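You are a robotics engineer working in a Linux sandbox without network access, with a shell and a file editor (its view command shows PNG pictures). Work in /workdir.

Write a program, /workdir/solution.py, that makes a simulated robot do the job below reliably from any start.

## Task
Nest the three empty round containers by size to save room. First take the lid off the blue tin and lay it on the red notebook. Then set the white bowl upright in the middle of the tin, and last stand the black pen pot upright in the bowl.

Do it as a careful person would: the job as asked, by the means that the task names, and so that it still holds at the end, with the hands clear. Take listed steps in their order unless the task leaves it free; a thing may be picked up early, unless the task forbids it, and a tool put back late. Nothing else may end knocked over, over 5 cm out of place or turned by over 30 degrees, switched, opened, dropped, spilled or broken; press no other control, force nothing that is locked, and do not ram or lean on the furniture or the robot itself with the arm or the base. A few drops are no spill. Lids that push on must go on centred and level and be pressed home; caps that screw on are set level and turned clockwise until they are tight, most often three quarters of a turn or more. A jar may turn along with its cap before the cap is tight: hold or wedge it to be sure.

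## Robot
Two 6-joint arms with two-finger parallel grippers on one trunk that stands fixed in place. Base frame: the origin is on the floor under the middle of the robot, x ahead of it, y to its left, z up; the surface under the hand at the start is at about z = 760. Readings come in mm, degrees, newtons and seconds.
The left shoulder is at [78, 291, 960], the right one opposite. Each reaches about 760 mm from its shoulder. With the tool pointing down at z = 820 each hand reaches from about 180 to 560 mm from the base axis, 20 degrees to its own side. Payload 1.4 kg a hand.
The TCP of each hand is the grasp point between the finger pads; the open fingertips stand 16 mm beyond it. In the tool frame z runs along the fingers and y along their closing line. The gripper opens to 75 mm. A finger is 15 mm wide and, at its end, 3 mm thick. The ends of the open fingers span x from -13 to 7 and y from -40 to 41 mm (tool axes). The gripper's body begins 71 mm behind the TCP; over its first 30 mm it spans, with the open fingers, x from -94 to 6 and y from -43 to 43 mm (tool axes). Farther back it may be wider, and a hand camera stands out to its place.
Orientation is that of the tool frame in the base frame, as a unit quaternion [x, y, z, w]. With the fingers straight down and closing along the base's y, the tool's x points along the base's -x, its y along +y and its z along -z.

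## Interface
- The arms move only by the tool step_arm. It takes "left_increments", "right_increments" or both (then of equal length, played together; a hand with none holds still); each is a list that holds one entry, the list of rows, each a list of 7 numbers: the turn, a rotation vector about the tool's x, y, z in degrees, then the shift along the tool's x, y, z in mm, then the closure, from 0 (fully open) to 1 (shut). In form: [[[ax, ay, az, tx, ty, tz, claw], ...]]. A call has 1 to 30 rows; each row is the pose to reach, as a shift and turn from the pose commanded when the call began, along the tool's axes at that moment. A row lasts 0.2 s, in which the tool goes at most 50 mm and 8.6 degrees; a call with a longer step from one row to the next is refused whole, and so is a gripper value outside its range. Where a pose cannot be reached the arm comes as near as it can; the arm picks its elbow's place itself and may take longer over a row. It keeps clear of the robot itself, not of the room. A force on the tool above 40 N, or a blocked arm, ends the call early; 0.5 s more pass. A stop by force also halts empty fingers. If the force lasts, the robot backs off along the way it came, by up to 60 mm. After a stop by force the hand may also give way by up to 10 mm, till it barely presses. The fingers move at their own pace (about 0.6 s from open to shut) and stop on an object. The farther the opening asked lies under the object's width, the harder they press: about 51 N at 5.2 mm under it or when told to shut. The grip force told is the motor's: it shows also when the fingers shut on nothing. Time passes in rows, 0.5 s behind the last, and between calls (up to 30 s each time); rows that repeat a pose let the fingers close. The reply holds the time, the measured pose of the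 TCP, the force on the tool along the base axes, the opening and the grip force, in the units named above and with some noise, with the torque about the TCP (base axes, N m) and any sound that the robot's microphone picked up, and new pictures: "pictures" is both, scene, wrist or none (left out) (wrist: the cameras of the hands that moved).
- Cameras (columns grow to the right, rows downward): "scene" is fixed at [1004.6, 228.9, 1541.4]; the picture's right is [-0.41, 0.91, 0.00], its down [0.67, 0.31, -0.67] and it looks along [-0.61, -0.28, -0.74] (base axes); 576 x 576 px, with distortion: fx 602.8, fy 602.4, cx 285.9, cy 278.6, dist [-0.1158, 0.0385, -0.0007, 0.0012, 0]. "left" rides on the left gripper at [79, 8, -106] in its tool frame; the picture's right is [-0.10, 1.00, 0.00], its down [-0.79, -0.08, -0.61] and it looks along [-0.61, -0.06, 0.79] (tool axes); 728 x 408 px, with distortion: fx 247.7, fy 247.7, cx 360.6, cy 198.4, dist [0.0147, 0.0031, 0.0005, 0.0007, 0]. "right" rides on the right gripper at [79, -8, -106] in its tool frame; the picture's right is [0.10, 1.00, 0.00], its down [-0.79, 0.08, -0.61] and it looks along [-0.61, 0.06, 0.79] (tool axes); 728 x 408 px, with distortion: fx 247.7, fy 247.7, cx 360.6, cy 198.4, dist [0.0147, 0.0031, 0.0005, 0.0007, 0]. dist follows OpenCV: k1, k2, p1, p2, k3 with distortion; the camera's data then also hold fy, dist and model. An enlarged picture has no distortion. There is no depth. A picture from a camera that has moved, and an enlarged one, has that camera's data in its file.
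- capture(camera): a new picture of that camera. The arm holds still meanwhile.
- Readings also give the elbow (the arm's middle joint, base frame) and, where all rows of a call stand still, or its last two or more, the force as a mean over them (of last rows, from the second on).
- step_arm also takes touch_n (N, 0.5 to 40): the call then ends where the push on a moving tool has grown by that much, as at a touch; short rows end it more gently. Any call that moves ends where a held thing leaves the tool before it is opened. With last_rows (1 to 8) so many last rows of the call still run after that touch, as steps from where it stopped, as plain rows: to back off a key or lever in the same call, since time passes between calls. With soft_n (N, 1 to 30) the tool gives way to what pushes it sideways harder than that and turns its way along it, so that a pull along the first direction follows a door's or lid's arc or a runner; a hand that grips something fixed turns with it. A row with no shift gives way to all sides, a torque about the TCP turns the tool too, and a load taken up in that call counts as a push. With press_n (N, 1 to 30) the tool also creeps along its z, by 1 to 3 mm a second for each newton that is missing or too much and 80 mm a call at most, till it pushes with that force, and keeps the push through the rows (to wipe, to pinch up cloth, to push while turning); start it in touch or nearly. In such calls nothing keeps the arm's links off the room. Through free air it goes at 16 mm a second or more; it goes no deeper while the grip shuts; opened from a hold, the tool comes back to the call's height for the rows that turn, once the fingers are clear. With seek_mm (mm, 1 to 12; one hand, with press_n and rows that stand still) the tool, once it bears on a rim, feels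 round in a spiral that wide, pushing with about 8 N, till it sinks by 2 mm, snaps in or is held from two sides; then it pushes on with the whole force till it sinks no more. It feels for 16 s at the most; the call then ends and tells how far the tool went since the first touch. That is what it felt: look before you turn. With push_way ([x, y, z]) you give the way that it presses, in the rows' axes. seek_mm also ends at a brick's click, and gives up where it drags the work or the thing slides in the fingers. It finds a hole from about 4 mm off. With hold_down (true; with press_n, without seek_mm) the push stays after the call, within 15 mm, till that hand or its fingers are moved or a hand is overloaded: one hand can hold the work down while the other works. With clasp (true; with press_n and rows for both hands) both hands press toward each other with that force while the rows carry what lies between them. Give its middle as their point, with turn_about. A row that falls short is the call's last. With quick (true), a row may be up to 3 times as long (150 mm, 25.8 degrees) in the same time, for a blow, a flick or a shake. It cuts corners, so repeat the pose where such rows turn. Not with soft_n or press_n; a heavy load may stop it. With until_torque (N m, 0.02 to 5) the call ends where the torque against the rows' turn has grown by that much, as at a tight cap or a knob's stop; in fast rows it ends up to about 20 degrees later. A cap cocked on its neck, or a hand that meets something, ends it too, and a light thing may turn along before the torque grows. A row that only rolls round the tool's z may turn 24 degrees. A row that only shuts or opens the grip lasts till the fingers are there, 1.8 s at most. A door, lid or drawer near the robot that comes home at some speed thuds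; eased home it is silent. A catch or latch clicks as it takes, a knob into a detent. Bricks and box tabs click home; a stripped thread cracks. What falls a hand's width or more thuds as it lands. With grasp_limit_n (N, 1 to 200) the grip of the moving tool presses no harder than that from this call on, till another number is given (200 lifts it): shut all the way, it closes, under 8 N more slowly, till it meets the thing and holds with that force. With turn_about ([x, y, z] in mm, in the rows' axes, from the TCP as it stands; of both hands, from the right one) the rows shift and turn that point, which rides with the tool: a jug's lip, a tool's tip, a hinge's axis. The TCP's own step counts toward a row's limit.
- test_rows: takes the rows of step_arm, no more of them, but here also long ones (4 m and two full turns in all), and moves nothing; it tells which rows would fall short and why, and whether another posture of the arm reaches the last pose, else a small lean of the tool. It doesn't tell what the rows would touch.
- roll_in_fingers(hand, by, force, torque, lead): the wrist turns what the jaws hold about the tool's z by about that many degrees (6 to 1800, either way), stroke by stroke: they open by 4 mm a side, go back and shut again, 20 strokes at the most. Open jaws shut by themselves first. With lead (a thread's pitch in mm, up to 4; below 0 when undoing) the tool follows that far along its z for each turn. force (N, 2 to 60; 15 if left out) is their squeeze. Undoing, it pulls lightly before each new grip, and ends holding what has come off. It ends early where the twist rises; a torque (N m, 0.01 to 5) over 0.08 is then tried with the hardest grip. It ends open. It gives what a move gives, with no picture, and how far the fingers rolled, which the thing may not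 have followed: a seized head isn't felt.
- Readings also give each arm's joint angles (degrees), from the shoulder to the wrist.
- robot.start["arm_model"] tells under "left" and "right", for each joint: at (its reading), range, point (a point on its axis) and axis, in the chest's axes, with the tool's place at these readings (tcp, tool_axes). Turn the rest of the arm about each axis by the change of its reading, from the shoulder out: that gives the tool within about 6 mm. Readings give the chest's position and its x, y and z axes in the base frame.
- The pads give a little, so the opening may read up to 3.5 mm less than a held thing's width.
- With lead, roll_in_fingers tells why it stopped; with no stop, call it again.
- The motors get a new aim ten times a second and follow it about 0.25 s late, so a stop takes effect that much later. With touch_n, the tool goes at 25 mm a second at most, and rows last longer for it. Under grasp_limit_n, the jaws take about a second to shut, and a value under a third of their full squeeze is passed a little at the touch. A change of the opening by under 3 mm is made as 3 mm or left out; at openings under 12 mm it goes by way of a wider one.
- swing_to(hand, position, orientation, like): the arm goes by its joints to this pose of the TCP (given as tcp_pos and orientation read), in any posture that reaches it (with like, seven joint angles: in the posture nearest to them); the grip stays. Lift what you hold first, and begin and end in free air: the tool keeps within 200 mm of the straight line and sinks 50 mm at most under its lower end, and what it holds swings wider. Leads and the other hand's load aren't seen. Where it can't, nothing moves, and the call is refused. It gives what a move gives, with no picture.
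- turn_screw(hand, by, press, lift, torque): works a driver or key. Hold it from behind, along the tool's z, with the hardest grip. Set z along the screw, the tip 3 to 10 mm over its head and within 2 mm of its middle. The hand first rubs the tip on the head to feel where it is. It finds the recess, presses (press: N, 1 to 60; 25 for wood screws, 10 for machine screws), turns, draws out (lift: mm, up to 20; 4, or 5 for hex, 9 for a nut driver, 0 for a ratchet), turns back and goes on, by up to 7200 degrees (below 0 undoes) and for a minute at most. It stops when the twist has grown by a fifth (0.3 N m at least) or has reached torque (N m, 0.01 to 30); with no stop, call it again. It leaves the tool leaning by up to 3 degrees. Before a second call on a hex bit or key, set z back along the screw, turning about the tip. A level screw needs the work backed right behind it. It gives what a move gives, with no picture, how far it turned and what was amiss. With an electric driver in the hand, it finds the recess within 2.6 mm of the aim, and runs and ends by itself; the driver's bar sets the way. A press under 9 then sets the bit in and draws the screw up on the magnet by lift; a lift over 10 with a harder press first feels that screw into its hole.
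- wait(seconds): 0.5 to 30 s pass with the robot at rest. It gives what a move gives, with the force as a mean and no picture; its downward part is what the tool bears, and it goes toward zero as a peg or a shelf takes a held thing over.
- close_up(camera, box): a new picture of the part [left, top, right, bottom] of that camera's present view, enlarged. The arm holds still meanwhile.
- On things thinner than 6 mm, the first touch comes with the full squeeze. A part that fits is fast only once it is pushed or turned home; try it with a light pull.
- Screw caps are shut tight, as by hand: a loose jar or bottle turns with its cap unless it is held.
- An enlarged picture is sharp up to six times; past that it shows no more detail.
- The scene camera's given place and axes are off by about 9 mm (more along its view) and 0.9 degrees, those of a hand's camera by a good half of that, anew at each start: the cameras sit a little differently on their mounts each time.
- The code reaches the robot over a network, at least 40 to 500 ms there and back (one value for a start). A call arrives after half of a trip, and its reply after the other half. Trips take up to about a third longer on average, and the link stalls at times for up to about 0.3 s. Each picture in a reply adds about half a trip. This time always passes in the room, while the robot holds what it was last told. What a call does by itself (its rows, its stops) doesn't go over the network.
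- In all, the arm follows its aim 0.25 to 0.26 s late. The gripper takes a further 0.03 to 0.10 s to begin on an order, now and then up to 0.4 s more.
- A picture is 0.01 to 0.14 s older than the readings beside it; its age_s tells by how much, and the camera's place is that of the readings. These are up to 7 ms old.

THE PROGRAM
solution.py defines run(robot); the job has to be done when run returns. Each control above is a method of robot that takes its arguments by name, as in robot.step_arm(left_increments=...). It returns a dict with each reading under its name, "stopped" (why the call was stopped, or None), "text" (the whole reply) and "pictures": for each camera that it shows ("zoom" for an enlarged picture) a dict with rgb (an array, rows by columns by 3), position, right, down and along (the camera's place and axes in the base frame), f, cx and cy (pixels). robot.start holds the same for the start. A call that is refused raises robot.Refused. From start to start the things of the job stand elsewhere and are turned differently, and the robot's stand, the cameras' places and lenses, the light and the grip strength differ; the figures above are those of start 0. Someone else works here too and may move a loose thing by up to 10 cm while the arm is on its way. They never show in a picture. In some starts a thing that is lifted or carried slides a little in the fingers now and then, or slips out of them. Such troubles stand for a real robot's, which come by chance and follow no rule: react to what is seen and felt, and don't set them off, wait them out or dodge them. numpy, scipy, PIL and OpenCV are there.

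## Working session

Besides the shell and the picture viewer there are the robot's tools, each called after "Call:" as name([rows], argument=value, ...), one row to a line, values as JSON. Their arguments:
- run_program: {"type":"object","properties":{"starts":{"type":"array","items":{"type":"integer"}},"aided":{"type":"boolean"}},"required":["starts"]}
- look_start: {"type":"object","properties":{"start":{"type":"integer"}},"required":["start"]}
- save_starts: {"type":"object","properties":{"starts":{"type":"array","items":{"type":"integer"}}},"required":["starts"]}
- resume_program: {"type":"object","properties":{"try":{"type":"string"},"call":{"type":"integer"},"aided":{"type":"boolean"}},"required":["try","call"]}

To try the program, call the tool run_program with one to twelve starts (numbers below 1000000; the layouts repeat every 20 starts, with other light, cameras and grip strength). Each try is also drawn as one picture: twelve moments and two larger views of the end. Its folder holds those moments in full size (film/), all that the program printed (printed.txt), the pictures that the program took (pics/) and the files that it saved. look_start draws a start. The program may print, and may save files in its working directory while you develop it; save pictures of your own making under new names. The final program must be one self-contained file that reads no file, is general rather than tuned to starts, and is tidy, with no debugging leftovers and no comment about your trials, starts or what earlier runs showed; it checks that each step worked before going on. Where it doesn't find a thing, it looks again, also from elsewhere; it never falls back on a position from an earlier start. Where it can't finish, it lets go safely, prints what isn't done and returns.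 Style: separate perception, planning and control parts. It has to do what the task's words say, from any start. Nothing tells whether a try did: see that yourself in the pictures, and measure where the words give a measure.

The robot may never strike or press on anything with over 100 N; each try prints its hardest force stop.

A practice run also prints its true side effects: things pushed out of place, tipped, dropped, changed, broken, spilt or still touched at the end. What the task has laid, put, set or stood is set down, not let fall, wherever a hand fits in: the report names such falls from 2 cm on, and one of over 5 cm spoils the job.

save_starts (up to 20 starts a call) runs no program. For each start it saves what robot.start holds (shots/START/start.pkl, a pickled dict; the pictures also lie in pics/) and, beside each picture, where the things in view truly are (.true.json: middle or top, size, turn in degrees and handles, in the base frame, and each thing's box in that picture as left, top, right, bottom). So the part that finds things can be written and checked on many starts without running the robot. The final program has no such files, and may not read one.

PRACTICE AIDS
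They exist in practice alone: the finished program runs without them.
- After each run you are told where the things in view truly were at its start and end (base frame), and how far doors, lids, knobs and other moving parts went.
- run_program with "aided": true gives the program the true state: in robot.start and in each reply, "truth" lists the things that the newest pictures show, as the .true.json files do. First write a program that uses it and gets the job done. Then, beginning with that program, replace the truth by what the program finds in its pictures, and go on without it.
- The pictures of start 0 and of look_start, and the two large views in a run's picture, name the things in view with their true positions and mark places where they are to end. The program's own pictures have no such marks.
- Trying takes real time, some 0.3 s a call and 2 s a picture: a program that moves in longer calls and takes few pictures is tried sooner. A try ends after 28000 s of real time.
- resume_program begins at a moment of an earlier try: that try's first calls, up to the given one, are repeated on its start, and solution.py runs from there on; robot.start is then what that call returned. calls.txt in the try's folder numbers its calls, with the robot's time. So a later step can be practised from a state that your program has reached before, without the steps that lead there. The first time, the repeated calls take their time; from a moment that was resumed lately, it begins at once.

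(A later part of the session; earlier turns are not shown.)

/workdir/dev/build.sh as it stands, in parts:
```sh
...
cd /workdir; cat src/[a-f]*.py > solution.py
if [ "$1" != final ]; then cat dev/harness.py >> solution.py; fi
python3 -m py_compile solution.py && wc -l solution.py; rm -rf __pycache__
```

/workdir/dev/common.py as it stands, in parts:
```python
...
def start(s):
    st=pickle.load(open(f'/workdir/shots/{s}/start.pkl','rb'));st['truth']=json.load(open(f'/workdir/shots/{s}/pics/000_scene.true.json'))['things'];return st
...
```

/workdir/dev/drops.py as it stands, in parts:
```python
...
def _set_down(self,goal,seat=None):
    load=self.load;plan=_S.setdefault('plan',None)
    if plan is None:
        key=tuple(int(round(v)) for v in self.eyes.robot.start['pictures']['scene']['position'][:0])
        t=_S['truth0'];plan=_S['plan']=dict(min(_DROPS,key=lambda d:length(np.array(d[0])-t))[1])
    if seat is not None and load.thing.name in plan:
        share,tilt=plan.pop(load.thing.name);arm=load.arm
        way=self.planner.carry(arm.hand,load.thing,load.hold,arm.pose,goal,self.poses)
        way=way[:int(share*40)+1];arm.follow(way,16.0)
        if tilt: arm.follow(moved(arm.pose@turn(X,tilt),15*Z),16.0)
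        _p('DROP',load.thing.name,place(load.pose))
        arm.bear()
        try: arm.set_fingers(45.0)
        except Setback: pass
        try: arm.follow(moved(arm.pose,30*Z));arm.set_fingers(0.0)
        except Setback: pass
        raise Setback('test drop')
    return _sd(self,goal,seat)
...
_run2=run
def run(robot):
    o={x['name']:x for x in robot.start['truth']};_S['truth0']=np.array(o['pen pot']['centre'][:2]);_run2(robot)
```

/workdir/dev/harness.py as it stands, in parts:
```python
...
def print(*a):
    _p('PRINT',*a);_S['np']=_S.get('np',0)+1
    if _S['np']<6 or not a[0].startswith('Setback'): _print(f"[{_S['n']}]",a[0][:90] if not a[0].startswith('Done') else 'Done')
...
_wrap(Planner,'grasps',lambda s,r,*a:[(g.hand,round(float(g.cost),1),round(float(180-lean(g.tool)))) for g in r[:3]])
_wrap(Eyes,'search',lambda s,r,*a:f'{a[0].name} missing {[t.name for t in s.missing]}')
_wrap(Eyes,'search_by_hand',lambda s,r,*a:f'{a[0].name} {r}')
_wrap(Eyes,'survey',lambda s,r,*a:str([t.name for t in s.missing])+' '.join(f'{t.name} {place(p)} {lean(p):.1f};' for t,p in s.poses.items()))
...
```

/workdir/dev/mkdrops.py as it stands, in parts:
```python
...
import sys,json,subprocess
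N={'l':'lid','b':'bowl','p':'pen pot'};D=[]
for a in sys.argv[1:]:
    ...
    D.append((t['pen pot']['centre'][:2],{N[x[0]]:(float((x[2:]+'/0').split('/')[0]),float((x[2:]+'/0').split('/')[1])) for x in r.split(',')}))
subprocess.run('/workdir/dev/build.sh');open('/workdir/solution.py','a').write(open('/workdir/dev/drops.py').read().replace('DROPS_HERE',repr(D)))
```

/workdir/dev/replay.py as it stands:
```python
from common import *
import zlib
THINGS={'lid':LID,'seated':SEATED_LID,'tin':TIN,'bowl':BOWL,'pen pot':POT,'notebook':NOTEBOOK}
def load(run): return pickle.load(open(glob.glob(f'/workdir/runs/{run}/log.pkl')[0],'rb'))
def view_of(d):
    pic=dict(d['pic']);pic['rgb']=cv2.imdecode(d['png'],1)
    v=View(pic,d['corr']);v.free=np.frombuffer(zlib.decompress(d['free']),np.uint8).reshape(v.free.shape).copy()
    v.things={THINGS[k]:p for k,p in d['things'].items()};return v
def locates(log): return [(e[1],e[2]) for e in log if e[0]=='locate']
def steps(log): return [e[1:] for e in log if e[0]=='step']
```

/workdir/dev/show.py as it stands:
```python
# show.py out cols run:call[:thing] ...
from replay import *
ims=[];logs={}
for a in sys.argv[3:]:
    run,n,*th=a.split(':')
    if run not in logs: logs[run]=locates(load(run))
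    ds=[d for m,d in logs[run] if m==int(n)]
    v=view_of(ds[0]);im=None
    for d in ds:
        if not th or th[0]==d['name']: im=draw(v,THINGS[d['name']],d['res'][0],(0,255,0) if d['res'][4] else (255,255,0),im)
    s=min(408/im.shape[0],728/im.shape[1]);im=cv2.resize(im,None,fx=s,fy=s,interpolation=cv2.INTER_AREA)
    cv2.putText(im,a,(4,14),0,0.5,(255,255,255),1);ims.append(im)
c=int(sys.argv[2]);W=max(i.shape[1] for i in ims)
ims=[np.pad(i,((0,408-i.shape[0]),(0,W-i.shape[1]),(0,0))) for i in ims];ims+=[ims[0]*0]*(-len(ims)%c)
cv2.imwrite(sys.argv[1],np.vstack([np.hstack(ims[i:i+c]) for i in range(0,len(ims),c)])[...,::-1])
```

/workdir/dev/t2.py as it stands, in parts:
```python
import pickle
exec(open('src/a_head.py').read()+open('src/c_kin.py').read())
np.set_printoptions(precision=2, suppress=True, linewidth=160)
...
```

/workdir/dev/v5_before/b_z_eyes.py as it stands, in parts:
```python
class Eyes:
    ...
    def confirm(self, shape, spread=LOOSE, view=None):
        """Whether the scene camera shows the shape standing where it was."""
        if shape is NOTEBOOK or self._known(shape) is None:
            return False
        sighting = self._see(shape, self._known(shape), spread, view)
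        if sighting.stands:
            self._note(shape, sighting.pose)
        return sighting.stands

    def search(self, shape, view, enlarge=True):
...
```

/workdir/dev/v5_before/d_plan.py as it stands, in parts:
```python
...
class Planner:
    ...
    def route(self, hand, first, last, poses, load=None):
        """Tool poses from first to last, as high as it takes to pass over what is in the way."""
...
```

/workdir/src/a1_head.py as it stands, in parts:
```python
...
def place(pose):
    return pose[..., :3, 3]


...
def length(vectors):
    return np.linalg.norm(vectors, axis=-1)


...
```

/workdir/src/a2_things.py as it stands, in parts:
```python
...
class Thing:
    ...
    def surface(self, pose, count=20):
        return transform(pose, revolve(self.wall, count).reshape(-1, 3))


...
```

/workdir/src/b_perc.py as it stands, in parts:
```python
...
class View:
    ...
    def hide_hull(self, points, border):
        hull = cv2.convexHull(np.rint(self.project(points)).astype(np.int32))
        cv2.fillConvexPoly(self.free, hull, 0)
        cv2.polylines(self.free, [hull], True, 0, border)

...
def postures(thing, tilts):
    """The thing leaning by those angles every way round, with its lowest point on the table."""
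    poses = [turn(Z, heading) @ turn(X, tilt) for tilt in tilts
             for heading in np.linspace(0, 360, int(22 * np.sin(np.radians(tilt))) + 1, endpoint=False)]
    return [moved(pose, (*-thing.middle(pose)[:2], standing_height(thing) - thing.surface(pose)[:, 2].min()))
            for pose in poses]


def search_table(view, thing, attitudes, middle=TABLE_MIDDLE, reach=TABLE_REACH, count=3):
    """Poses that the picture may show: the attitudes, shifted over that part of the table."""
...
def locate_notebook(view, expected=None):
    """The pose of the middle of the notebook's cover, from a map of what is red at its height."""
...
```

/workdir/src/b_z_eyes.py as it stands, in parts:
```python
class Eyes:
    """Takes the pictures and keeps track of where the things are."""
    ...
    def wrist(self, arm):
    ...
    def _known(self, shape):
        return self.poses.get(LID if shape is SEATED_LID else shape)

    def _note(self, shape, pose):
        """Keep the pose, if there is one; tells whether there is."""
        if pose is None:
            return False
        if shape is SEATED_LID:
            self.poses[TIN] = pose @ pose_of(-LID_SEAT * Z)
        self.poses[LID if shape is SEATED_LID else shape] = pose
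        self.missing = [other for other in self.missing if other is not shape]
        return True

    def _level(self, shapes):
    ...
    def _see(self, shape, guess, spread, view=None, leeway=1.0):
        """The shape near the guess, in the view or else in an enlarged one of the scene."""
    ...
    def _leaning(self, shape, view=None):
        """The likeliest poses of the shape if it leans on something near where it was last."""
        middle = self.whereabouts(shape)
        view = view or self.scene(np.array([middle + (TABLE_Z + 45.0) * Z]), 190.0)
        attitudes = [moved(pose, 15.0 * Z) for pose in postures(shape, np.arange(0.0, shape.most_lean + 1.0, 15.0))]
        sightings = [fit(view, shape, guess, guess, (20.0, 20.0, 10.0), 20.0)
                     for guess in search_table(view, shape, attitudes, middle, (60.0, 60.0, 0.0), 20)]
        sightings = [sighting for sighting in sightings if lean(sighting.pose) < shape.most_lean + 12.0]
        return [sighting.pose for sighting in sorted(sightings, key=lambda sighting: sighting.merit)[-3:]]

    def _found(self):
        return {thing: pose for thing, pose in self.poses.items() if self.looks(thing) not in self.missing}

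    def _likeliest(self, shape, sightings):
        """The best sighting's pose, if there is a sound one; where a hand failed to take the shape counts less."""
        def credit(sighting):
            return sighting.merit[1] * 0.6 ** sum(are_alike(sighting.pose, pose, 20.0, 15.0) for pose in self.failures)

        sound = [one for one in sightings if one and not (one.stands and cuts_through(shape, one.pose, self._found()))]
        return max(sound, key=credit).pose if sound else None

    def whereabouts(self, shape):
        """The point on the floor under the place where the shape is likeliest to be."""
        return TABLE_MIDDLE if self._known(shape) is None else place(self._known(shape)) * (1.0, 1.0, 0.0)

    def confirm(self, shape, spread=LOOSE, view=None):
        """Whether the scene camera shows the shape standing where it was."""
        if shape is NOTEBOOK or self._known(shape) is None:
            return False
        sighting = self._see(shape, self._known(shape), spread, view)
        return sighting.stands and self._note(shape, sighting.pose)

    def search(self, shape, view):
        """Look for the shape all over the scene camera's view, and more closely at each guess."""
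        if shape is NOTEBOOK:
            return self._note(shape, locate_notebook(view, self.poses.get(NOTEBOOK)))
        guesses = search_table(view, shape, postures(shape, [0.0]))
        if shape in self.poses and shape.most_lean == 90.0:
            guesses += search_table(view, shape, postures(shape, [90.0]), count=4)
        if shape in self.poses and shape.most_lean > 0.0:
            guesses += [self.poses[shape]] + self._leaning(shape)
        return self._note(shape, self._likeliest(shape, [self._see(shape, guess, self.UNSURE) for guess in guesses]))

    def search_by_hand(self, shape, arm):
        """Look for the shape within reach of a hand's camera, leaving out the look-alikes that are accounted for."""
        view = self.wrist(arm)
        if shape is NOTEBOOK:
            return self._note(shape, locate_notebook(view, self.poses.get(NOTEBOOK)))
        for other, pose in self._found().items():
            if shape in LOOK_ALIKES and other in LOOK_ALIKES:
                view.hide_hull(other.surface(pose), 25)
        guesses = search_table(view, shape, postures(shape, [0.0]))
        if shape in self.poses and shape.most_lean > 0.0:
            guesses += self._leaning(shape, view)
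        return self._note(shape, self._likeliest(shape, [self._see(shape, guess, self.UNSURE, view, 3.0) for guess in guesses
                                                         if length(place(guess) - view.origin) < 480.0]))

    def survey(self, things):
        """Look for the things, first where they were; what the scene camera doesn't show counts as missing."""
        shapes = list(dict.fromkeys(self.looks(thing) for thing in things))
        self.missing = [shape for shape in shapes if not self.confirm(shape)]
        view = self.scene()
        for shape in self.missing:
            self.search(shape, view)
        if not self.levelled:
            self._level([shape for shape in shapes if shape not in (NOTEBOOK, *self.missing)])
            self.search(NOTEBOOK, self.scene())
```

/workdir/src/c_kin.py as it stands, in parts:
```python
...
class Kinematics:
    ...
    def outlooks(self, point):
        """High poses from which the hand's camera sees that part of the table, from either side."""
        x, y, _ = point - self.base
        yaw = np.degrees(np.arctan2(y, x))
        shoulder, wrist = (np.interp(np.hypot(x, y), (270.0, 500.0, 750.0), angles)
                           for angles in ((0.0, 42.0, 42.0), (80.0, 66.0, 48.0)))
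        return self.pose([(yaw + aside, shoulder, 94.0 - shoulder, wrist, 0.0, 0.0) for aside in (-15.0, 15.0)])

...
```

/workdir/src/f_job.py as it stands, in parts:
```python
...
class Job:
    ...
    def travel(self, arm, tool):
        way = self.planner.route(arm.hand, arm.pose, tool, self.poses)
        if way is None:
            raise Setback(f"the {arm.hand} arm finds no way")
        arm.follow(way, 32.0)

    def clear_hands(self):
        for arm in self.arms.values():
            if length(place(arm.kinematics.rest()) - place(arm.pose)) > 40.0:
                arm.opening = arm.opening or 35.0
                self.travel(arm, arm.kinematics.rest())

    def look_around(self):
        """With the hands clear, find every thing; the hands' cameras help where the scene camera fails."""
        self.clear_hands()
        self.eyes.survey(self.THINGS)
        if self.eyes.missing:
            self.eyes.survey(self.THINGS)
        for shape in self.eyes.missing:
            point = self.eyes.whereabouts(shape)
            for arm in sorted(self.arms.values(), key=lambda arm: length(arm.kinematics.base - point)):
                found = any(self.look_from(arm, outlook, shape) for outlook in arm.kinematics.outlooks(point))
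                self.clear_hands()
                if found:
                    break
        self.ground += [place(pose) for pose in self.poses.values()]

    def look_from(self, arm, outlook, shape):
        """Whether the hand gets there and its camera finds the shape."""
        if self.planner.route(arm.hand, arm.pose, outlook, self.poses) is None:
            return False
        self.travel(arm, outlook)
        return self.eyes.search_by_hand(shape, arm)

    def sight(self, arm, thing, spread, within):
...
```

```bash
cd /workdir && python3 - <<'E'
def sub(f,a,b):
    s=open(f).read();assert s.count(a)==1,(f,a,s.count(a));open(f,'w').write(s.replace(a,b))
sub('src/b_z_eyes.py','''    def whereabouts(self, shape):
        """The point on the floor under the place where the shape is likeliest to be."""
        return TABLE_MIDDLE if self._known(shape) is None else place(self._known(shape)) * (1.0, 1.0, 0.0)
''','''    def whereabouts(self, shape):
        """Where to look for the shape: first where it was, then all along the table."""
        last = [] if self._known(shape) is None else [place(self._known(shape))]
        return last + [TABLE_MIDDLE + aside * Y for aside in (0.0, -330.0, 330.0)]
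''')
sub('src/b_z_eyes.py','middle = self.whereabouts(shape)','middle = place(self.poses[shape]) * (1.0, 1.0, 0.0)')
sub('src/f_job.py','''            point = self.eyes.whereabouts(shape)
            for arm in sorted(self.arms.values(), key=lambda arm: length(arm.kinematics.base - point)):
                found = any(self.look_from(arm, outlook, shape) for outlook in arm.kinematics.outlooks(point))
                self.clear_hands()
                if found:
                    break
        self.ground += [place(pose) for pose in self.poses.values()]

    def look_from(self, arm, outlook, shape):
        """Whether the hand gets there and its camera finds the shape."""
        if self.planner.route(arm.hand, arm.pose, outlook, self.poses) is None:
            return False
        self.travel(arm, outlook)
        return self.eyes.search_by_hand(shape, arm)
''','''            for point in self.eyes.whereabouts(shape):
                self.look_for(shape, point)
        self.ground += [place(pose) for pose in self.poses.values()]

    def look_for(self, shape, point):
        """As long as the shape is missing, have the nearer hand's camera search that part of the table."""
        arm = min(self.arms.values(), key=lambda arm: length(arm.kinematics.base - point))
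        for outlook in arm.kinematics.outlooks(point):
            if shape in self.eyes.missing and self.planner.route(arm.hand, arm.pose, outlook, self.poses) is not None:
                self.travel(arm, outlook)
                self.eyes.search_by_hand(shape, arm)
        self.clear_hands()
''')
s=open('src/b_z_eyes.py').read()
a=s.index('    def search(self');b=s.index('    def survey(')
s=s[:a]+'''    def search(self, shape, view):
        """Look for the shape all over the scene camera's view, and more closely at each guess."""
        if shape is NOTEBOOK:
            self._note(shape, locate_notebook(view, self.poses.get(NOTEBOOK)))
            return
        guesses = search_table(view, shape, postures(shape, [0.0]))
        if shape in self.poses and shape.most_lean == 90.0:
            guesses += search_table(view, shape, postures(shape, [90.0]), count=4)
        if shape in self.poses and shape.most_lean > 0.0:
            guesses += [self.poses[shape]] + self._leaning(shape)
        self._note(shape, self._likeliest(shape, [self._see(shape, guess, self.UNSURE) for guess in guesses]))

    def search_by_hand(self, shape, arm):
        """Look for the shape near a hand's camera, leaving out the look-alikes that are accounted for."""
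        view = self.wrist(arm)
        if shape is NOTEBOOK:
            self.search(shape, view)
            return
        for other, pose in self._found().items():
            if shape in LOOK_ALIKES and other in LOOK_ALIKES:
                view.hide_hull(other.surface(pose), 25)
        guesses = search_table(view, shape, postures(shape, [0.0]))
        if shape in self.poses and shape.most_lean > 0.0:
            guesses += self._leaning(shape, view)
        guesses = [guess for guess in guesses if length(place(guess) - view.origin) < 480.0]
        self._note(shape, self._likeliest(shape, [self._see(shape, guess, self.UNSURE, view, 3.0) for guess in guesses]))

'''+s[b:]
open('src/b_z_eyes.py','w').write(s)
sub('src/b_z_eyes.py','''        """Keep the pose, if there is one; tells whether there is."""
        if pose is None:
            return False
''','''        """Keep the pose at which the shape was found, if it was."""
        if pose is None:
            return
''')
sub('src/b_z_eyes.py','''is not shape]
        return True
''','''is not shape]
''')
sub('src/b_z_eyes.py','''        return sighting.stands and self._note(shape, sighting.pose)
''','''        if sighting.stands:
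            self._note(shape, sighting.pose)
        return sighting.stands
''')
sub('dev/harness.py',"f'{a[0].name} {r}')","f'{a[0].name} missing {[t.name for t in s.missing]}')")
s=open('dev/drops.py').read()
s=s.replace('''    load=self.load;plan=_S.setdefault('plan',None)
    if plan is None:
        key=tuple(int(round(v)) for v in self.eyes.robot.start['pictures']['scene']['position'][:0])
        t=_S['truth0'];plan=_S['plan']=dict(min(_DROPS,key=lambda d:length(np.array(d[0])-t))[1])
''','''    load=self.load;plan=_S['plan'];_S['blind'].discard(load.thing.name)
    if load.thing is LID: _S['blind'].discard('notebook')
''').replace(";_run2(robot)",""";t=_S['truth0']
    _S['plan']=dict(min(_DROPS,key=lambda d:length(np.array(d[0])-t))[1]);_S['blind']={k for k,v in _S['plan'].items() if v[0]<0}
    for k in _S['blind']: del _S['plan'][k]
    _run2(robot)
_cf,_se=Eyes.confirm,Eyes.search
Eyes.confirm=lambda s,shape,*a:shape.name not in _S['blind'] and _cf(s,shape,*a)
Eyes.search=lambda s,shape,view:None if shape.name in _S['blind'] and view.tag[1]=='scene' else _se(s,shape,view)
""")
open('dev/drops.py','w').write(s)
sub('dev/mkdrops.py',"'p':'pen pot'}","'p':'pen pot','n':'notebook'}")
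E
python3 dev/mkdrops.py 4:p=0.85 8:p=0.5/20 13:l=0.2,b=0.5 10:b=-1,p=-1 9:l=-1,n=-1 2:b=0.68,p=0.72 && grep "^_DROPS" solution.py
```

```text
1593 solution.py
_DROPS=[([674.0, -183.0], {'pen pot': (0.85, 0.0)}), ([606.0, -155.0], {'pen pot': (0.5, 20.0)}), ([624.0, -188.0], {'lid': (0.2, 0.0), 'bowl': (0.5, 0.0)}), ([640.0, -122.0], {'bowl': (-1.0, 0.0), 'pen pot': (-1.0, 0.0)}), ([667.0, 64.0], {'lid': (-1.0, 0.0), 'notebook': (-1.0, 0.0)}), ([721.0, -136.0], {'bowl': (0.68, 0.0), 'pen pot': (0.72, 0.0)})]
```

Call:
run_program(starts=[4,8,13,10,9,2], aided=true)

```text
start 4: the program ran to its end; ended at 400 s after 164 calls; force stops 0; side effects: none; picture: runs/017_start4/film.png
truly, at the start (base frame, mm): notions tin middle [476.0, -37.0, 785.0], turned -135.0 degrees; notebook middle [395.0, -277.0, 767.0], turned -15.0 degrees; button bowl middle [686.0, 182.0, 794.0], turned -158.0 degrees; pen pot middle [674.0, -183.0, 809.0], turned 138.0 degrees; button bowl top [686.0, 182.0, 768.0], turned -158.0 degrees; clear ruler middle [321.0, -596.0, 762.0], turned 121.0 degrees; lid middle [476.0, -37.0, 813.0], turned -135.0 degrees; pattern paper middle [393.0, -646.0, 760.0], its own corners [[226.0, -368.0, 762.0], [199.0, -902.0, 761.0], [557.0, -923.0, 768.0], [582.0, -389.0, 764.0]], 100% lying open
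truly, at the end (base frame, mm): notions tin middle [475.0, -37.0, 785.0], turned -135.0 degrees; notebook middle [395.0, -276.0, 766.0], turned -15.0 degrees; button bowl middle [475.0, -35.0, 801.0], turned -173.0 degrees; pen pot middle [475.0, -35.0, 830.0], turned 34.0 degrees; button bowl top [475.0, -35.0, 775.0], turned -173.0 degrees; clear ruler middle [321.0, -596.0, 762.0], turned 121.0 degrees; lid middle [400.0, -280.0, 790.0], turned -143.0 degrees; pattern paper middle [393.0, -646.0, 760.0], its own corners [[226.0, -368.0, 762.0], [199.0, -902.0, 761.0], [557.0, -923.0, 768.0], [582.0, -389.0, 764.0]], 100% lying open
[104] Setback: test drop.
[105] Setback: the pen pot is no longer in the hand.
[164] Done
calls 164 clock 394.6 real 484

start 8: the program ran to its end; ended at 316 s after 152 calls; force stops 0; side effects: none; picture: runs/017_start8/film.png
truly, at the start (base frame, mm): notions tin middle [440.0, -73.0, 785.0], turned -135.0 degrees; notebook middle [283.0, -310.0, 767.0], turned -39.0 degrees; button bowl middle [618.0, 126.0, 794.0], turned -13.0 degrees; pen pot middle [606.0, -155.0, 809.0], turned -69.0 degrees; button bowl top [618.0, 126.0, 768.0], turned -13.0 degrees; lid middle [440.0, -73.0, 813.0], turned -135.0 degrees
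truly, at the end (base frame, mm): notions tin middle [440.0, -73.0, 785.0], turned -135.0 degrees; notebook middle [283.0, -310.0, 766.0], turned -39.0 degrees; button bowl middle [440.0, -74.0, 801.0], turned -28.0 degrees; pen pot middle [440.0, -74.0, 830.0], turned -110.0 degrees; button bowl top [440.0, -74.0, 775.0], turned -28.0 degrees; lid middle [288.0, -308.0, 790.0], turned 157.0 degrees; clear ruler middle [286.0, -632.0, 762.0], turned 121.0 degrees; pattern paper middle [358.0, -681.0, 760.0], its own corners [[191.0, -404.0, 762.0], [164.0, -938.0, 761.0], [522.0, -958.0, 768.0], [546.0, -424.0, 764.0]], 100% lying open
[100] Setback: test drop.
[101] Setback: the pen pot is no longer in the hand.
[152] Done
calls 152 clock 312.1 real 413

start 13: the program ran to its end; ended at 306 s after 199 calls; force stops 0; side effects: none; picture: runs/017_start13/film.png
truly, at the start (base frame, mm): notions tin middle [476.0, -108.0, 785.0], turned -135.0 degrees; notebook middle [362.0, -324.0, 767.0], turned 16.0 degrees; button bowl middle [680.0, 22.0, 794.0], turned -107.0 degrees; pen pot middle [624.0, -188.0, 809.0], turned -97.0 degrees; button bowl top [680.0, 22.0, 768.0], turned -107.0 degrees; lid middle [476.0, -108.0, 813.0], turned -135.0 degrees
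truly, at the end (base frame, mm): notions tin middle [474.0, -110.0, 785.0], turned -135.0 degrees; notebook middle [362.0, -324.0, 766.0], turned 16.0 degrees; button bowl middle [475.0, -112.0, 801.0], turned -136.0 degrees; pen pot middle [475.0, -112.0, 830.0], turned -88.0 degrees; button bowl top [475.0, -112.0, 775.0], turned -136.0 degrees; lid middle [367.0, -319.0, 790.0], turned -148.0 degrees; clear ruler middle [321.0, -667.0, 762.0], turned 121.0 degrees; pattern paper middle [393.0, -717.0, 760.0], its own corners [[226.0, -439.0, 762.0], [199.0, -973.0, 761.0], [557.0, -994.0, 768.0], [582.0, -460.0, 764.0]], 100% lying open
[27] Setback: test drop.
[28] Setback: the lid is no longer in the hand.
[84] Setback: the bowl is not where it was.
[116] Setback: test drop.
[117] Setback: the bowl is no longer in the hand.
[199] Done
calls 199 clock 303.8 real 413

start 10: the program ran to its end; ended at 518 s after 197 calls; force stops 0; side effects: none; picture: runs/017_start10/film.png
truly, at the start (base frame, mm): notions tin middle [405.0, -108.0, 785.0], turned -135.0 degrees; notebook middle [262.0, -398.0, 767.0], turned 33.0 degrees; button bowl middle [549.0, 185.0, 794.0], turned 10.0 degrees; pen pot middle [640.0, -122.0, 809.0], turned 170.0 degrees; button bowl top [549.0, 185.0, 768.0], turned 10.0 degrees; lid middle [405.0, -108.0, 813.0], turned -135.0 degrees
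truly, at the end (base frame, mm): notions tin middle [405.0, -108.0, 785.0], turned -135.0 degrees; notebook middle [262.0, -398.0, 766.0], turned 33.0 degrees; button bowl middle [402.0, -113.0, 801.0], turned -24.0 degrees; pen pot middle [402.0, -113.0, 830.0], turned -179.0 degrees; button bowl top [402.0, -113.0, 775.0], turned -24.0 degrees; lid middle [292.0, -392.0, 790.0], turned 150.0 degrees; clear ruler middle [251.0, -667.0, 762.0], turned 121.0 degrees; pattern paper middle [323.0, -717.0, 760.0], its own corners [[155.0, -439.0, 762.0], [128.0, -973.0, 761.0], [487.0, -994.0, 768.0], [511.0, -460.0, 764.0]], 100% lying open
[76] Setback: the bowl is not where it was.
[98] Setback: no hand can take the bowl to its place.
[197] Done
calls 197 clock 516.3 real 636

start 9: the program ran to its end; ended at 324 s after 161 calls; force stops 0; side effects: none; picture: runs/017_start9/film.png
truly, at the start (base frame, mm): notions tin middle [513.0, -190.0, 785.0], turned -90.0 degrees; notebook middle [552.0, -488.0, 766.0], turned -52.0 degrees; button bowl middle [435.0, 63.0, 794.0], turned 22.0 degrees; pen pot middle [667.0, 64.0, 809.0], turned -106.0 degrees; button bowl top [435.0, 63.0, 768.0], turned 22.0 degrees; lid middle [513.0, -190.0, 813.0], turned -90.0 degrees
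truly, at the end (base frame, mm): notions tin middle [512.0, -190.0, 785.0], turned -90.0 degrees; notebook middle [552.0, -488.0, 766.0], turned -52.0 degrees; button bowl middle [513.0, -189.0, 801.0], turned -1.0 degrees; pen pot middle [513.0, -189.0, 830.0], turned -149.0 degrees; button bowl top [513.0, -189.0, 775.0], turned -1.0 degrees; lid middle [563.0, -478.0, 790.0], turned -105.0 degrees
[31] Setback: the lid is not where it was.
[59] Setback: the notebook is not where it was.
[161] Done
calls 161 clock 319.9 real 372

start 2: the program ran to its end; ended at 345 s after 192 calls; force stops 0; side effects: none; picture: runs/017_start2/film.png
truly, at the start (base frame, mm): notions tin middle [511.0, -73.0, 785.0], turned -135.0 degrees; notebook middle [329.0, -288.0, 767.0], turned -165.0 degrees; button bowl middle [733.0, 98.0, 794.0], turned -101.0 degrees; pen pot middle [721.0, -136.0, 809.0], turned -144.0 degrees; button bowl top [733.0, 98.0, 768.0], turned -101.0 degrees; clear ruler middle [357.0, -632.0, 762.0], turned 122.0 degrees; lid middle [511.0, -73.0, 813.0], turned -135.0 degrees; pattern paper middle [429.0, -681.0, 760.0], its own corners [[261.0, -404.0, 761.0], [234.0, -938.0, 761.0], [593.0, -959.0, 768.0], [617.0, -425.0, 764.0]], 100% lying open
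truly, at the end (base frame, mm): notions tin middle [509.0, -73.0, 785.0], turned -135.0 degrees; notebook middle [329.0, -288.0, 766.0], turned -165.0 degrees; button bowl middle [510.0, -73.0, 801.0], turned -127.0 degrees; pen pot middle [510.0, -73.0, 830.0], turned -141.0 degrees; lid middle [327.0, -293.0, 790.0], turned -127.0 degrees; clear ruler middle [357.0, -632.0, 762.0], turned 122.0 degrees; pattern paper middle [429.0, -681.0, 760.0], its own corners [[261.0, -404.0, 761.0], [234.0, -938.0, 761.0], [593.0, -959.0, 768.0], [617.0, -425.0, 764.0]], 100% lying open
[69] Setback: test drop.
[70] Setback: the bowl is no longer in the hand.
[140] Setback: test drop.
[141] Setback: the pen pot is no longer in the hand.
[192] Done
calls 192 clock 342.9 real 476
```

```bash
cd /workdir && grep -v "FAIL\|scene lid\|scene tin\|settle\|search notebook" runs/017_start10/trace.txt | grep "survey\|bowl OK\|PRINT\|by_hand\|grasps\|REACH" | cut -c1-190 | head -40; echo; grep -v "FAIL\|scene bowl\|scene pen\|settle" runs/017_start9/trace.txt | cut -c1-190 | head -34; grep -h REACH runs/017*/trace.txt
```

```text
[6 10s]   survey ['bowl', 'pen pot']tin [ 403.  -114.4  760. ] 0.0; lid [ 403.  -114.4  796. ] 0.0; notebook [ 264. -400.  773.] 0.0;
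[8 10s]   survey ['bowl', 'pen pot']tin [ 403.  -114.4  760. ] 0.0; lid [ 403.  -114.4  796. ] 0.0; notebook [ 264. -400.  773.] 0.0;
[11 22s]   search_by_hand bowl missing ['bowl', 'pen pot']
[13 26s]   search_by_hand bowl missing ['bowl', 'pen pot']
[16 35s]   search_by_hand bowl missing ['bowl', 'pen pot']
[18 39s]   search_by_hand bowl missing ['bowl', 'pen pot']
[21 49s]   locate left bowl OK [540.8 190.8 755.9] lean 2.3 d [-0.8  1.5 -4.2] dt 2.3 seen 0.86 sup 1.00 sc 2.56 0.2s T [549. 185. 794.] foot 760.0 tilt 0
[21 49s]   search_by_hand bowl missing ['pen pot']
[25 63s]   search_by_hand pen pot missing []
[27 72s]   grasps [('right', 0.9, 15), ('right', 1.1, 22), ('right', 1.3, 0)]
[62 128s]   survey ['bowl', 'pen pot']tin [ 404.4 -113.7  760. ] 0.0; lid [ 289.5 -398.4  773. ] 0.0; notebook [ 264. -400.  773.] 0.0; bowl [540.8 190.4 759.9] 0.0; pen pot [ 634.2 -116.7  
[65 128s]   survey ['bowl', 'pen pot']tin [ 404.3 -113.8  760. ] 0.0; lid [ 289.5 -398.4  773. ] 0.0; notebook [ 264. -400.  773.] 0.0; bowl [540.8 190.4 759.9] 0.0; pen pot [ 634.2 -116.7  
[67 136s]   locate left bowl OK [650.5  -8.9 775.2] lean 14.8 d [ 1.5 -1.3 -1.6] dt 0.6 seen 0.78 sup 0.64 sc 0.76 0.1s T [549. 185. 794.] foot 760.0 tilt 0
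[67 136s]   search_by_hand bowl missing ['pen pot']
[70 151s]   search_by_hand pen pot missing []
[71 170s]   grasps [('left', 2.9, 51), ('left', 3.4, 54), ('left', 3.5, 37)]
[76 181s] PRINT Setback: the bowl is not where it was.
[81 189s]   survey ['bowl', 'pen pot']tin [ 404.4 -113.8  760. ] 0.0; lid [ 289.5 -398.4  773. ] 0.0; notebook [ 264. -400.  773.] 0.0; bowl [650.5  -8.9 775.2] 14.8; pen pot [ 816.2 -132.3 
[84 189s]   survey ['bowl', 'pen pot']tin [ 404.3 -113.8  760. ] 0.0; lid [ 289.5 -398.4  773. ] 0.0; notebook [ 264. -400.  773.] 0.0; bowl [650.5  -8.9 775.2] 14.8; pen pot [ 816.2 -132.3 
[86 197s]   locate right bowl OK [687.1  52.3 811.8] lean 25.1 d [-4.7 -5.6  4.9] dt 1.8 seen 1.00 sup 0.62 sc 0.94 0.1s T [549. 185. 794.] foot 760.0 tilt 0
[86 197s]   locate right bowl OK [674.9  49.9 820.6] lean 20.6 d [-4.2 -1.1  2.4] dt 0.8 seen 1.00 sup 0.64 sc 0.98 0.1s T [549. 185. 794.] foot 760.0 tilt 0
[86 197s]   locate right bowl OK [ 764.5 -183.9  788.5] lean 27.4 d [ 3.1  3.1 -2.1] dt 1.5 seen 0.88 sup 0.71 sc 1.34 0.1s T [549. 185. 794.] foot 760.0 tilt 0
[86 197s]   search_by_hand bowl missing ['pen pot']
[89 212s]   search_by_hand pen pot missing ['pen pot']
[91 227s]   search_by_hand pen pot missing ['pen pot']
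[96 254s]   search_by_hand pen pot missing []
[98 273s]   grasps []
[98 273s] PRINT Setback: no hand can take the bowl to its place.
[101 273s]   survey ['bowl', 'pen pot']tin [ 404.3 -113.8  760. ] 0.0; lid [ 289.5 -398.4  773. ] 0.0; notebook [ 264. -400.  773.] 0.0; bowl [ 764.5 -183.9  788.5] 27.4; pen pot [ 634.4 -11
[104 273s]   survey ['bowl', 'pen pot']tin [ 404.5 -113.8  760. ] 0.0; lid [ 289.5 -398.4  773. ] 0.0; notebook [ 264. -400.  773.] 0.0; bowl [ 764.5 -183.9  788.5] 27.4; pen pot [ 634.4 -11
[106 280s]   search_by_hand bowl missing ['bowl', 'pen pot']
[108 288s]   locate right bowl OK [549.9 181.2 766.5] lean 1.0 d [ -2.9 -11.8   6.5] dt 1.0 seen 1.00 sup 1.00 sc 2.41 0.2s T [549. 185. 794.] foot 760.0 tilt 0
[108 288s]   locate right bowl OK [847.5 -45.8 808. ] lean 31.2 d [-0.7  3.8  2.9] dt 0.9 seen 0.71 sup 0.60 sc 0.99 0.1s T [549. 185. 794.] foot 760.0 tilt 0
[108 288s]   search_by_hand bowl missing ['pen pot']
[112 305s]   search_by_hand pen pot missing []
[113 325s]   grasps [('left', 0.5, 19), ('left', 0.5, 19), ('left', 0.5, 16)]
[116 332s]   locate left bowl OK [546.6 189.6 758.3] lean 2.5 d [-4.7 -4.5 -1.7] dt 2.5 seen 0.90 sup 1.00 sc 2.44 0.2s T [549. 185. 794.] foot 760.0 tilt 0
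[118 335s]   locate left bowl OK [554.4 193.1 760.3] lean 0.7 d [1.7 0.6 0.3] dt 0.7 seen 0.64 sup 1.00 sc 2.47 0.2s T [549. 185. 794.] foot 760.0 tilt 0
[120 338s]   locate left bowl OK [552.9 191.2 760.3] lean 0.3 d [ 0.1 -0.8  0.3] dt 0.3 seen 0.69 sup 1.00 sc 2.37 0.2s T [549. 185. 794.] foot 760.0 tilt 0
[123 343s]   locate left bowl OK [550.5 194.6 777.7] lean 1.1 d [ 0.6  2.1 -0.3] dt 1.1 seen 0.57 sup 1.00 sc 2.37 0.2s T [547. 188. 810.] foot 774.0 tilt 1

[0 0s]   fingers 1.00 [2.7 1.2 0. ]
[0 0s]   fingers 0.95 [-4.6  2.2  6. ]
[0 0s] look_around
[6 10s]   search bowl missing ['lid', 'pen pot', 'notebook']
[9 10s]   search pen pot missing ['lid', 'notebook']
[10 10s]   survey ['lid', 'notebook']bowl [437.9  54.9 760. ] 0.0; pen pot [670.1  56.2 760. ] 0.0;
[13 10s]   survey ['lid', 'notebook']bowl [438.   54.9 760. ] 0.0; pen pot [670.1  56.2 760. ] 0.0;
[16 29s]   locate left seated OK [ 535.5 -253.2  818. ] lean 8.0 d [-26.6   9.6  21.8] dt 8.0 seen 1.00 sup 0.62 sc 0.87 0.1s T [ 513. -190.  813.] foot 796.0 tilt 0
[16 29s]   locate left seated OK [ 514.  -216.3  819.7] lean 5.2 d [-11.3  12.4  23.6] dt 5.2 seen 1.00 sup 0.81 sc 1.19 0.1s T [ 513. -190.  813.] foot 796.0 tilt 0
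[16 29s]   search_by_hand lid missing ['notebook']
[21 48s]   search notebook missing ['notebook']
[21 48s]   search_by_hand notebook missing ['notebook']
[23 53s]   search notebook missing ['notebook']
[23 53s]   search_by_hand notebook missing ['notebook']
[26 64s]   search notebook missing []
[26 64s]   search_by_hand notebook missing []
[27 68s] pick_up lid
[27 68s]   grasps [('right', 1.1, 22), ('right', 1.3, 30), ('right', 2.1, 40)]
[29 72s]   locate right seated OK [ 516.5 -195.1  796.2] lean 3.7 d [-19.8  49.6   0.2] dt 3.7 seen 0.87 sup 0.94 sc 1.77 0.2s T [ 513. -190.  813.] foot 796.0 tilt 0
[30 75s]   set_fingers (50.0,) width 49.9
[31 76s] PRINT Setback: the lid is not where it was.
[31 76s] look_around
[35 81s]   survey ['lid', 'notebook']bowl [438.   54.9 760. ] 0.0; pen pot [670.1  56.2 760. ] 0.0; tin [ 535.8 -243.8  759.9] 0.0; lid [ 535.8 -243.8  795.9] 0.0; notebook [ 556. -504.  773
[38 81s]   survey ['lid', 'notebook']bowl [438.   54.9 760. ] 0.0; pen pot [670.1  56.2 760. ] 0.0; tin [ 535.8 -243.8  759.9] 0.0; lid [ 535.8 -243.8  795.9] 0.0; notebook [ 556. -504.  773
[40 90s]   locate right seated OK [ 512.1 -200.2  787.7] lean 4.0 d [ 8.   8.9 -8.4] dt 4.0 seen 0.44 sup 1.00 sc 2.14 0.2s T [ 513. -190.  813.] foot 796.0 tilt 0
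[40 90s]   search_by_hand lid missing ['notebook']
[43 98s]   search notebook missing []
[43 98s]   search_by_hand notebook missing []
[44 103s] pick_up lid
[44 103s]   grasps [('right', 1.0, 22), ('right', 1.3, 30), ('right', 2.1, 40)]
[46 108s]   locate right seated OK [ 518.  -193.8  799.2] lean 4.0 d [ 9.  11.7  3.2] dt 4.0 seen 0.64 sup 1.00 sc 2.06 0.2s T [ 513. -190.  813.] foot 796.0 tilt 0
[46 108s]   learn right err [ -0.9   0.1   0.3   1.1   2.5   0.9   0.7 -15.4  -0.1]
[48 112s]   locate right seated OK [ 508.4 -202.7  796.9] lean 1.0 d [-0.1  2.1  0.9] dt 1.0 seen 0.57 sup 0.97 sc 1.89 0.2s T [ 513. -190.  813.] foot 796.0 tilt 0
[48 112s]   learn right err [ -1.1   0.1   0.3   1.    3.2   1.1   0.9 -18.9  -0.3]
```

```bash
cd /workdir/dev && grep "pen pot OK" ../runs/017_start10/trace.txt | head -14 | cut -c1-170; python3 show.py /tmp/a.png 2 017_start10:11 017_start10:13 017_start10:21 017_start10:67 017_start10:70 017_start9:16
```

```text
[25 63s]   locate left pen pot OK [ 640.8 -113.9  756.7] lean 3.2 d [ 3.9 -3.2 -3.5] dt 3.2 seen 0.72 sup 0.81 sc 0.72 0.2s T [ 640. -122.  809.] foot 760.0 tilt 0
[70 151s]   locate right pen pot OK [ 645.2 -123.5  758.3] lean 1.7 d [-1.2 -0.9 -1.7] dt 1.7 seen 1.00 sup 0.81 sc 0.66 0.2s T [ 640. -122.  809.] foot 760.0 tilt 0
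[70 151s]   locate right pen pot OK [ 816.2 -132.3  771.7] lean 54.7 d [13.   4.5 -7.1] dt 0.6 seen 0.94 sup 0.59 sc 0.79 0.2s T [ 640. -122.  809.] foot 760.0 tilt 0
[70 151s]   locate right pen pot OK [ 644.7 -124.2  758.9] lean 1.6 d [-0.4 -0.1  0.2] dt 0.2 seen 1.00 sup 0.78 sc 0.66 0.2s T [ 640. -122.  809.] foot 760.0 tilt 0
[96 254s]   locate left pen pot OK [ 641.8 -114.3  755.5] lean 3.1 d [ 6.1 -3.4 -4.6] dt 3.1 seen 1.00 sup 0.79 sc 0.66 0.4s T [ 640. -122.  809.] foot 760.0 tilt 0
[112 305s]   locate right pen pot OK [ 644.6 -124.3  759. ] lean 1.6 d [-1.8 -1.5 -1.1] dt 1.6 seen 1.00 sup 0.80 sc 0.65 0.3s T [ 640. -122.  809.] foot 760.0 tilt 0
[112 305s]   locate right pen pot OK [ 818.3 -131.7  770.3] lean 54.7 d [10.2  7.7 -6.4] dt 2.3 seen 1.00 sup 0.56 sc 0.75 0.2s T [ 640. -122.  809.] foot 760.0 tilt 0
[112 305s]   locate right pen pot OK [ 643.9 -124.7  759.4] lean 1.6 d [ 0.9  1.  -0.8] dt 0.4 seen 1.00 sup 0.78 sc 0.65 0.2s T [ 640. -122.  809.] foot 760.0 tilt 0
[159 430s]   locate left pen pot OK [ 644.9 -120.9  760. ] lean 1.0 d [-3.7  1.6  0. ] dt 1.0 seen 1.00 sup 0.79 sc 0.68 0.2s T [ 640. -122.  809.] foot 760.0 tilt 0
[163 455s]   locate right pen pot OK [ 640.9 -125.8  763. ] lean 1.4 d [-4.7 -5.3  3. ] dt 1.4 seen 1.00 sup 0.77 sc 0.75 0.3s T [ 640. -122.  809.] foot 760.0 tilt 0
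[165 458s]   locate right pen pot OK [ 646.6 -125.5  760.7] lean 0.6 d [ 1.4 -2.8  0.7] dt 0.6 seen 0.79 sup 0.78 sc 0.74 0.3s T [ 640. -122.  809.] foot 760.0 tilt 0
[168 465s]   locate right pen pot OK [ 643.5 -122.   760.2] lean 0.2 d [-1.1  0.8  0.2] dt 0.2 seen 0.88 sup 0.78 sc 0.88 0.3s T [ 640. -122.  809.] foot 760.0 tilt 0
[172 473s]   locate right pen pot OK [ 646.4 -126.7  779.2] lean 0.5 d [ 2.7 -3.   0.4] dt 0.5 seen 0.84 sup 0.71 sc 0.91 0.3s T [ 642. -128.  827.] foot 777.0 tilt 0
[173 473s]   locate scene pen pot OK [ 635.5 -140.5  775.3] lean 0.5 d [-10.5 -14.   -3.9] dt 0.3 seen 0.87 sup 0.72 sc 0.88 0.4s T [ 642. -128.  827.] foot 777.0 tilt 0
```

View /tmp/a.png

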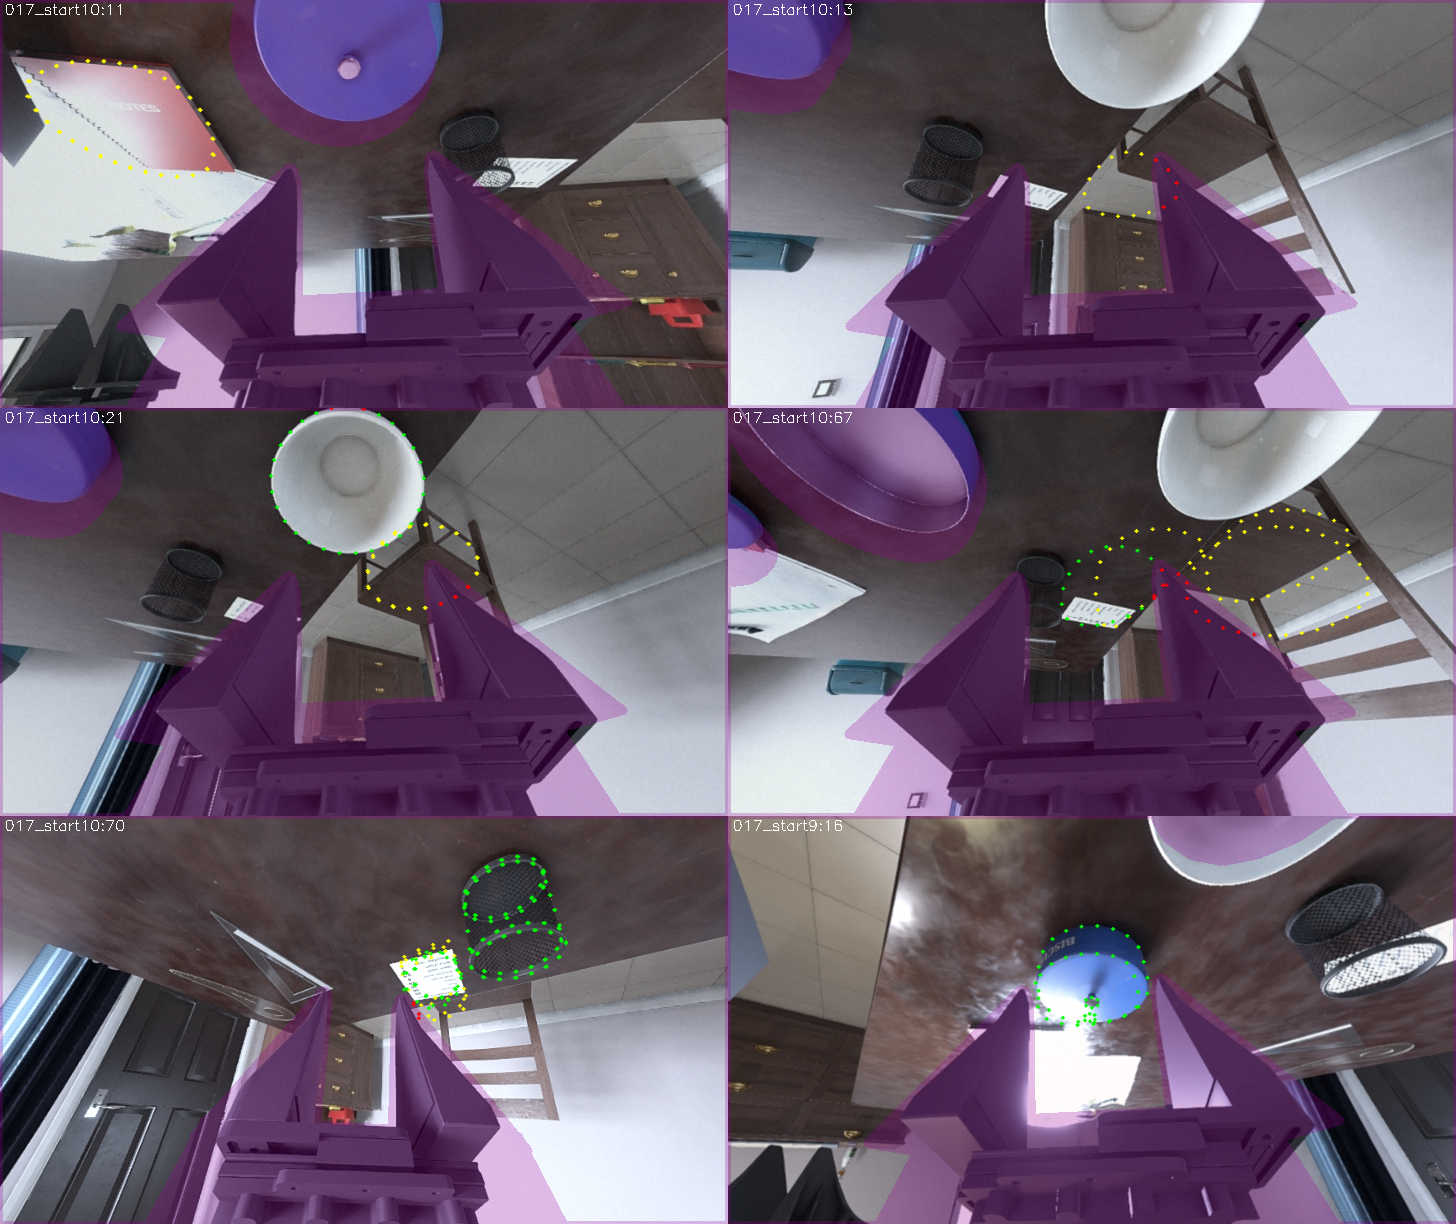

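```bash
cd /workdir && python3 - <<'E'
def sub(f,a,b):
    s=open(f).read();assert s.count(a)==1,(f,a,s.count(a));open(f,'w').write(s.replace(a,b))
sub('src/c_kin.py','(270.0, 500.0, 750.0)','(340.0, 590.0, 830.0)')
sub('src/b_z_eyes.py','''        guesses = [guess for guess in guesses if length(place(guess) - view.origin) < 480.0]
        self._note(shape, self._likeliest(shape, [self._see(shape, guess, self.UNSURE, view, 3.0) for guess in guesses]))
''','''        sightings = [self._see(shape, guess, self.UNSURE, view, 3.0)
                     for guess in guesses if length(place(guess) - view.origin) < 480.0]
        self._note(shape, self._likeliest(shape, [sighting for sighting in sightings if sighting.support > 0.72]))
''')
E
dev/build.sh final; cp -r src dev/v5; awk 'length>120{print FILENAME": "FNR": "length}' solution.py; python3 -m pyflakes solution.py 2>&1 | head; grep -n "#" solution.py | grep -v "====" ; grep -n "print(\|open(\|import" solution.py
```

```text
1516 solution.py
solution.py: 165: 121
solution.py: 445: 125
solution.py: 462: 124
solution.py: 661: 123
solution.py: 697: 122
solution.py: 1118: 126
solution.py: 1485: 131
solution.py: 1501: 121
python3.13: No module named pyflakes
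22:# Geometry
109:# The things
189:# Perception
780:# Planning
1129:# Control
6:from dataclasses import dataclass, field, replace
8:import cv2
9:import numpy as np
10:from scipy import linalg, ndimage
11:from scipy.spatial.transform import Rotation
1315:                    print("Done: the lid lies on the notebook, the bowl stands in the tin and the pen pot in the bowl.")
1318:                print(f"Setback: {setback}.")
1353:                print(f"Setback: {setback}.")
1355:            print(f"Not done: the {thing.name} is not in its place at the {SEATS[thing].name}.")
```

```bash
cd /workdir && awk 'length>120{print FILENAME":"FNR": "$0}' src/*.py; python3 - <<'E'
import ast,re,collections
src=open('/workdir/solution.py').read();t=ast.parse(src)
words=collections.Counter(re.findall(r'[A-Za-z_]\w*',src))
names=set()
for n in ast.walk(t):
    if isinstance(n,(ast.FunctionDef,ast.ClassDef)): names.add(n.name)
    if isinstance(n,ast.Name) and isinstance(n.ctx,ast.Store): names.add(n.id)
    if isinstance(n,ast.Attribute) and isinstance(n.ctx,ast.Store): names.add(n.attr)
print([n for n in names if words[n]<2])
for f in ast.walk(t):
    if isinstance(f,ast.FunctionDef):
        used={n.id for n in ast.walk(f) if isinstance(n,ast.Name) and isinstance(n.ctx,ast.Load)}
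        st={n.id for n in ast.walk(f) if isinstance(n,ast.Name) and isinstance(n.ctx,ast.Store)}|{a.arg for a in f.args.args}
        if st-used-{'_','self'}: print(f.name,st-used-{'_','self'})
E
```

```text
src/a2_things.py:60: FINGER_EDGE = np.array([(-28.3, 0.5, -13.1), (-17.8, -0.1, 0.0), (-9.1, -0.1, 9.7), (-4.7, -0.1, 14.4), (5.3, 0.0, 14.8),
src/b_perc.py:260:         change = np.linalg.solve((motion.T * weights) @ motion + stiffness, (motion.T * weights) @ found - stiffness @ drift)
src/b_perc.py:277:         maps = np.array([np.log1p(np.sqrt(np.abs(cv2.transform(cv2.merge(squares), np.array([[c * c, 2 * c * s, s * s]])))))
src/b_z_eyes.py:40:             picture = self.robot.close_up(camera="scene", box=self._scene_camera().box(around, border))["pictures"]["zoom"]
src/b_z_eyes.py:76:         if not sighting or lean(sighting.pose) > shape.most_lean + 12.0 or not has_its_colour(view, shape, sighting.pose):
src/d_plan.py:234:                 way = arm.drawn_in(moved(way, (obstacles.lift(way, balls, self.MARGIN) - ramp).max(1).clip(0.0)[:, None] * Z))
src/f_job.py:208:         if level_distance(load.pose, goal) > (10.0 if seat in (TIN, BOWL) else 25.0) or place(load.pose)[2] > place(goal)[2] + 9.0:
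src/f_job.py:224:                 if self.planner.carry(load.arm.hand, load.thing, load.hold, load.arm.pose, spot, self.poses) is not None:
['__getitem__', '__len__', '__bool__']
```

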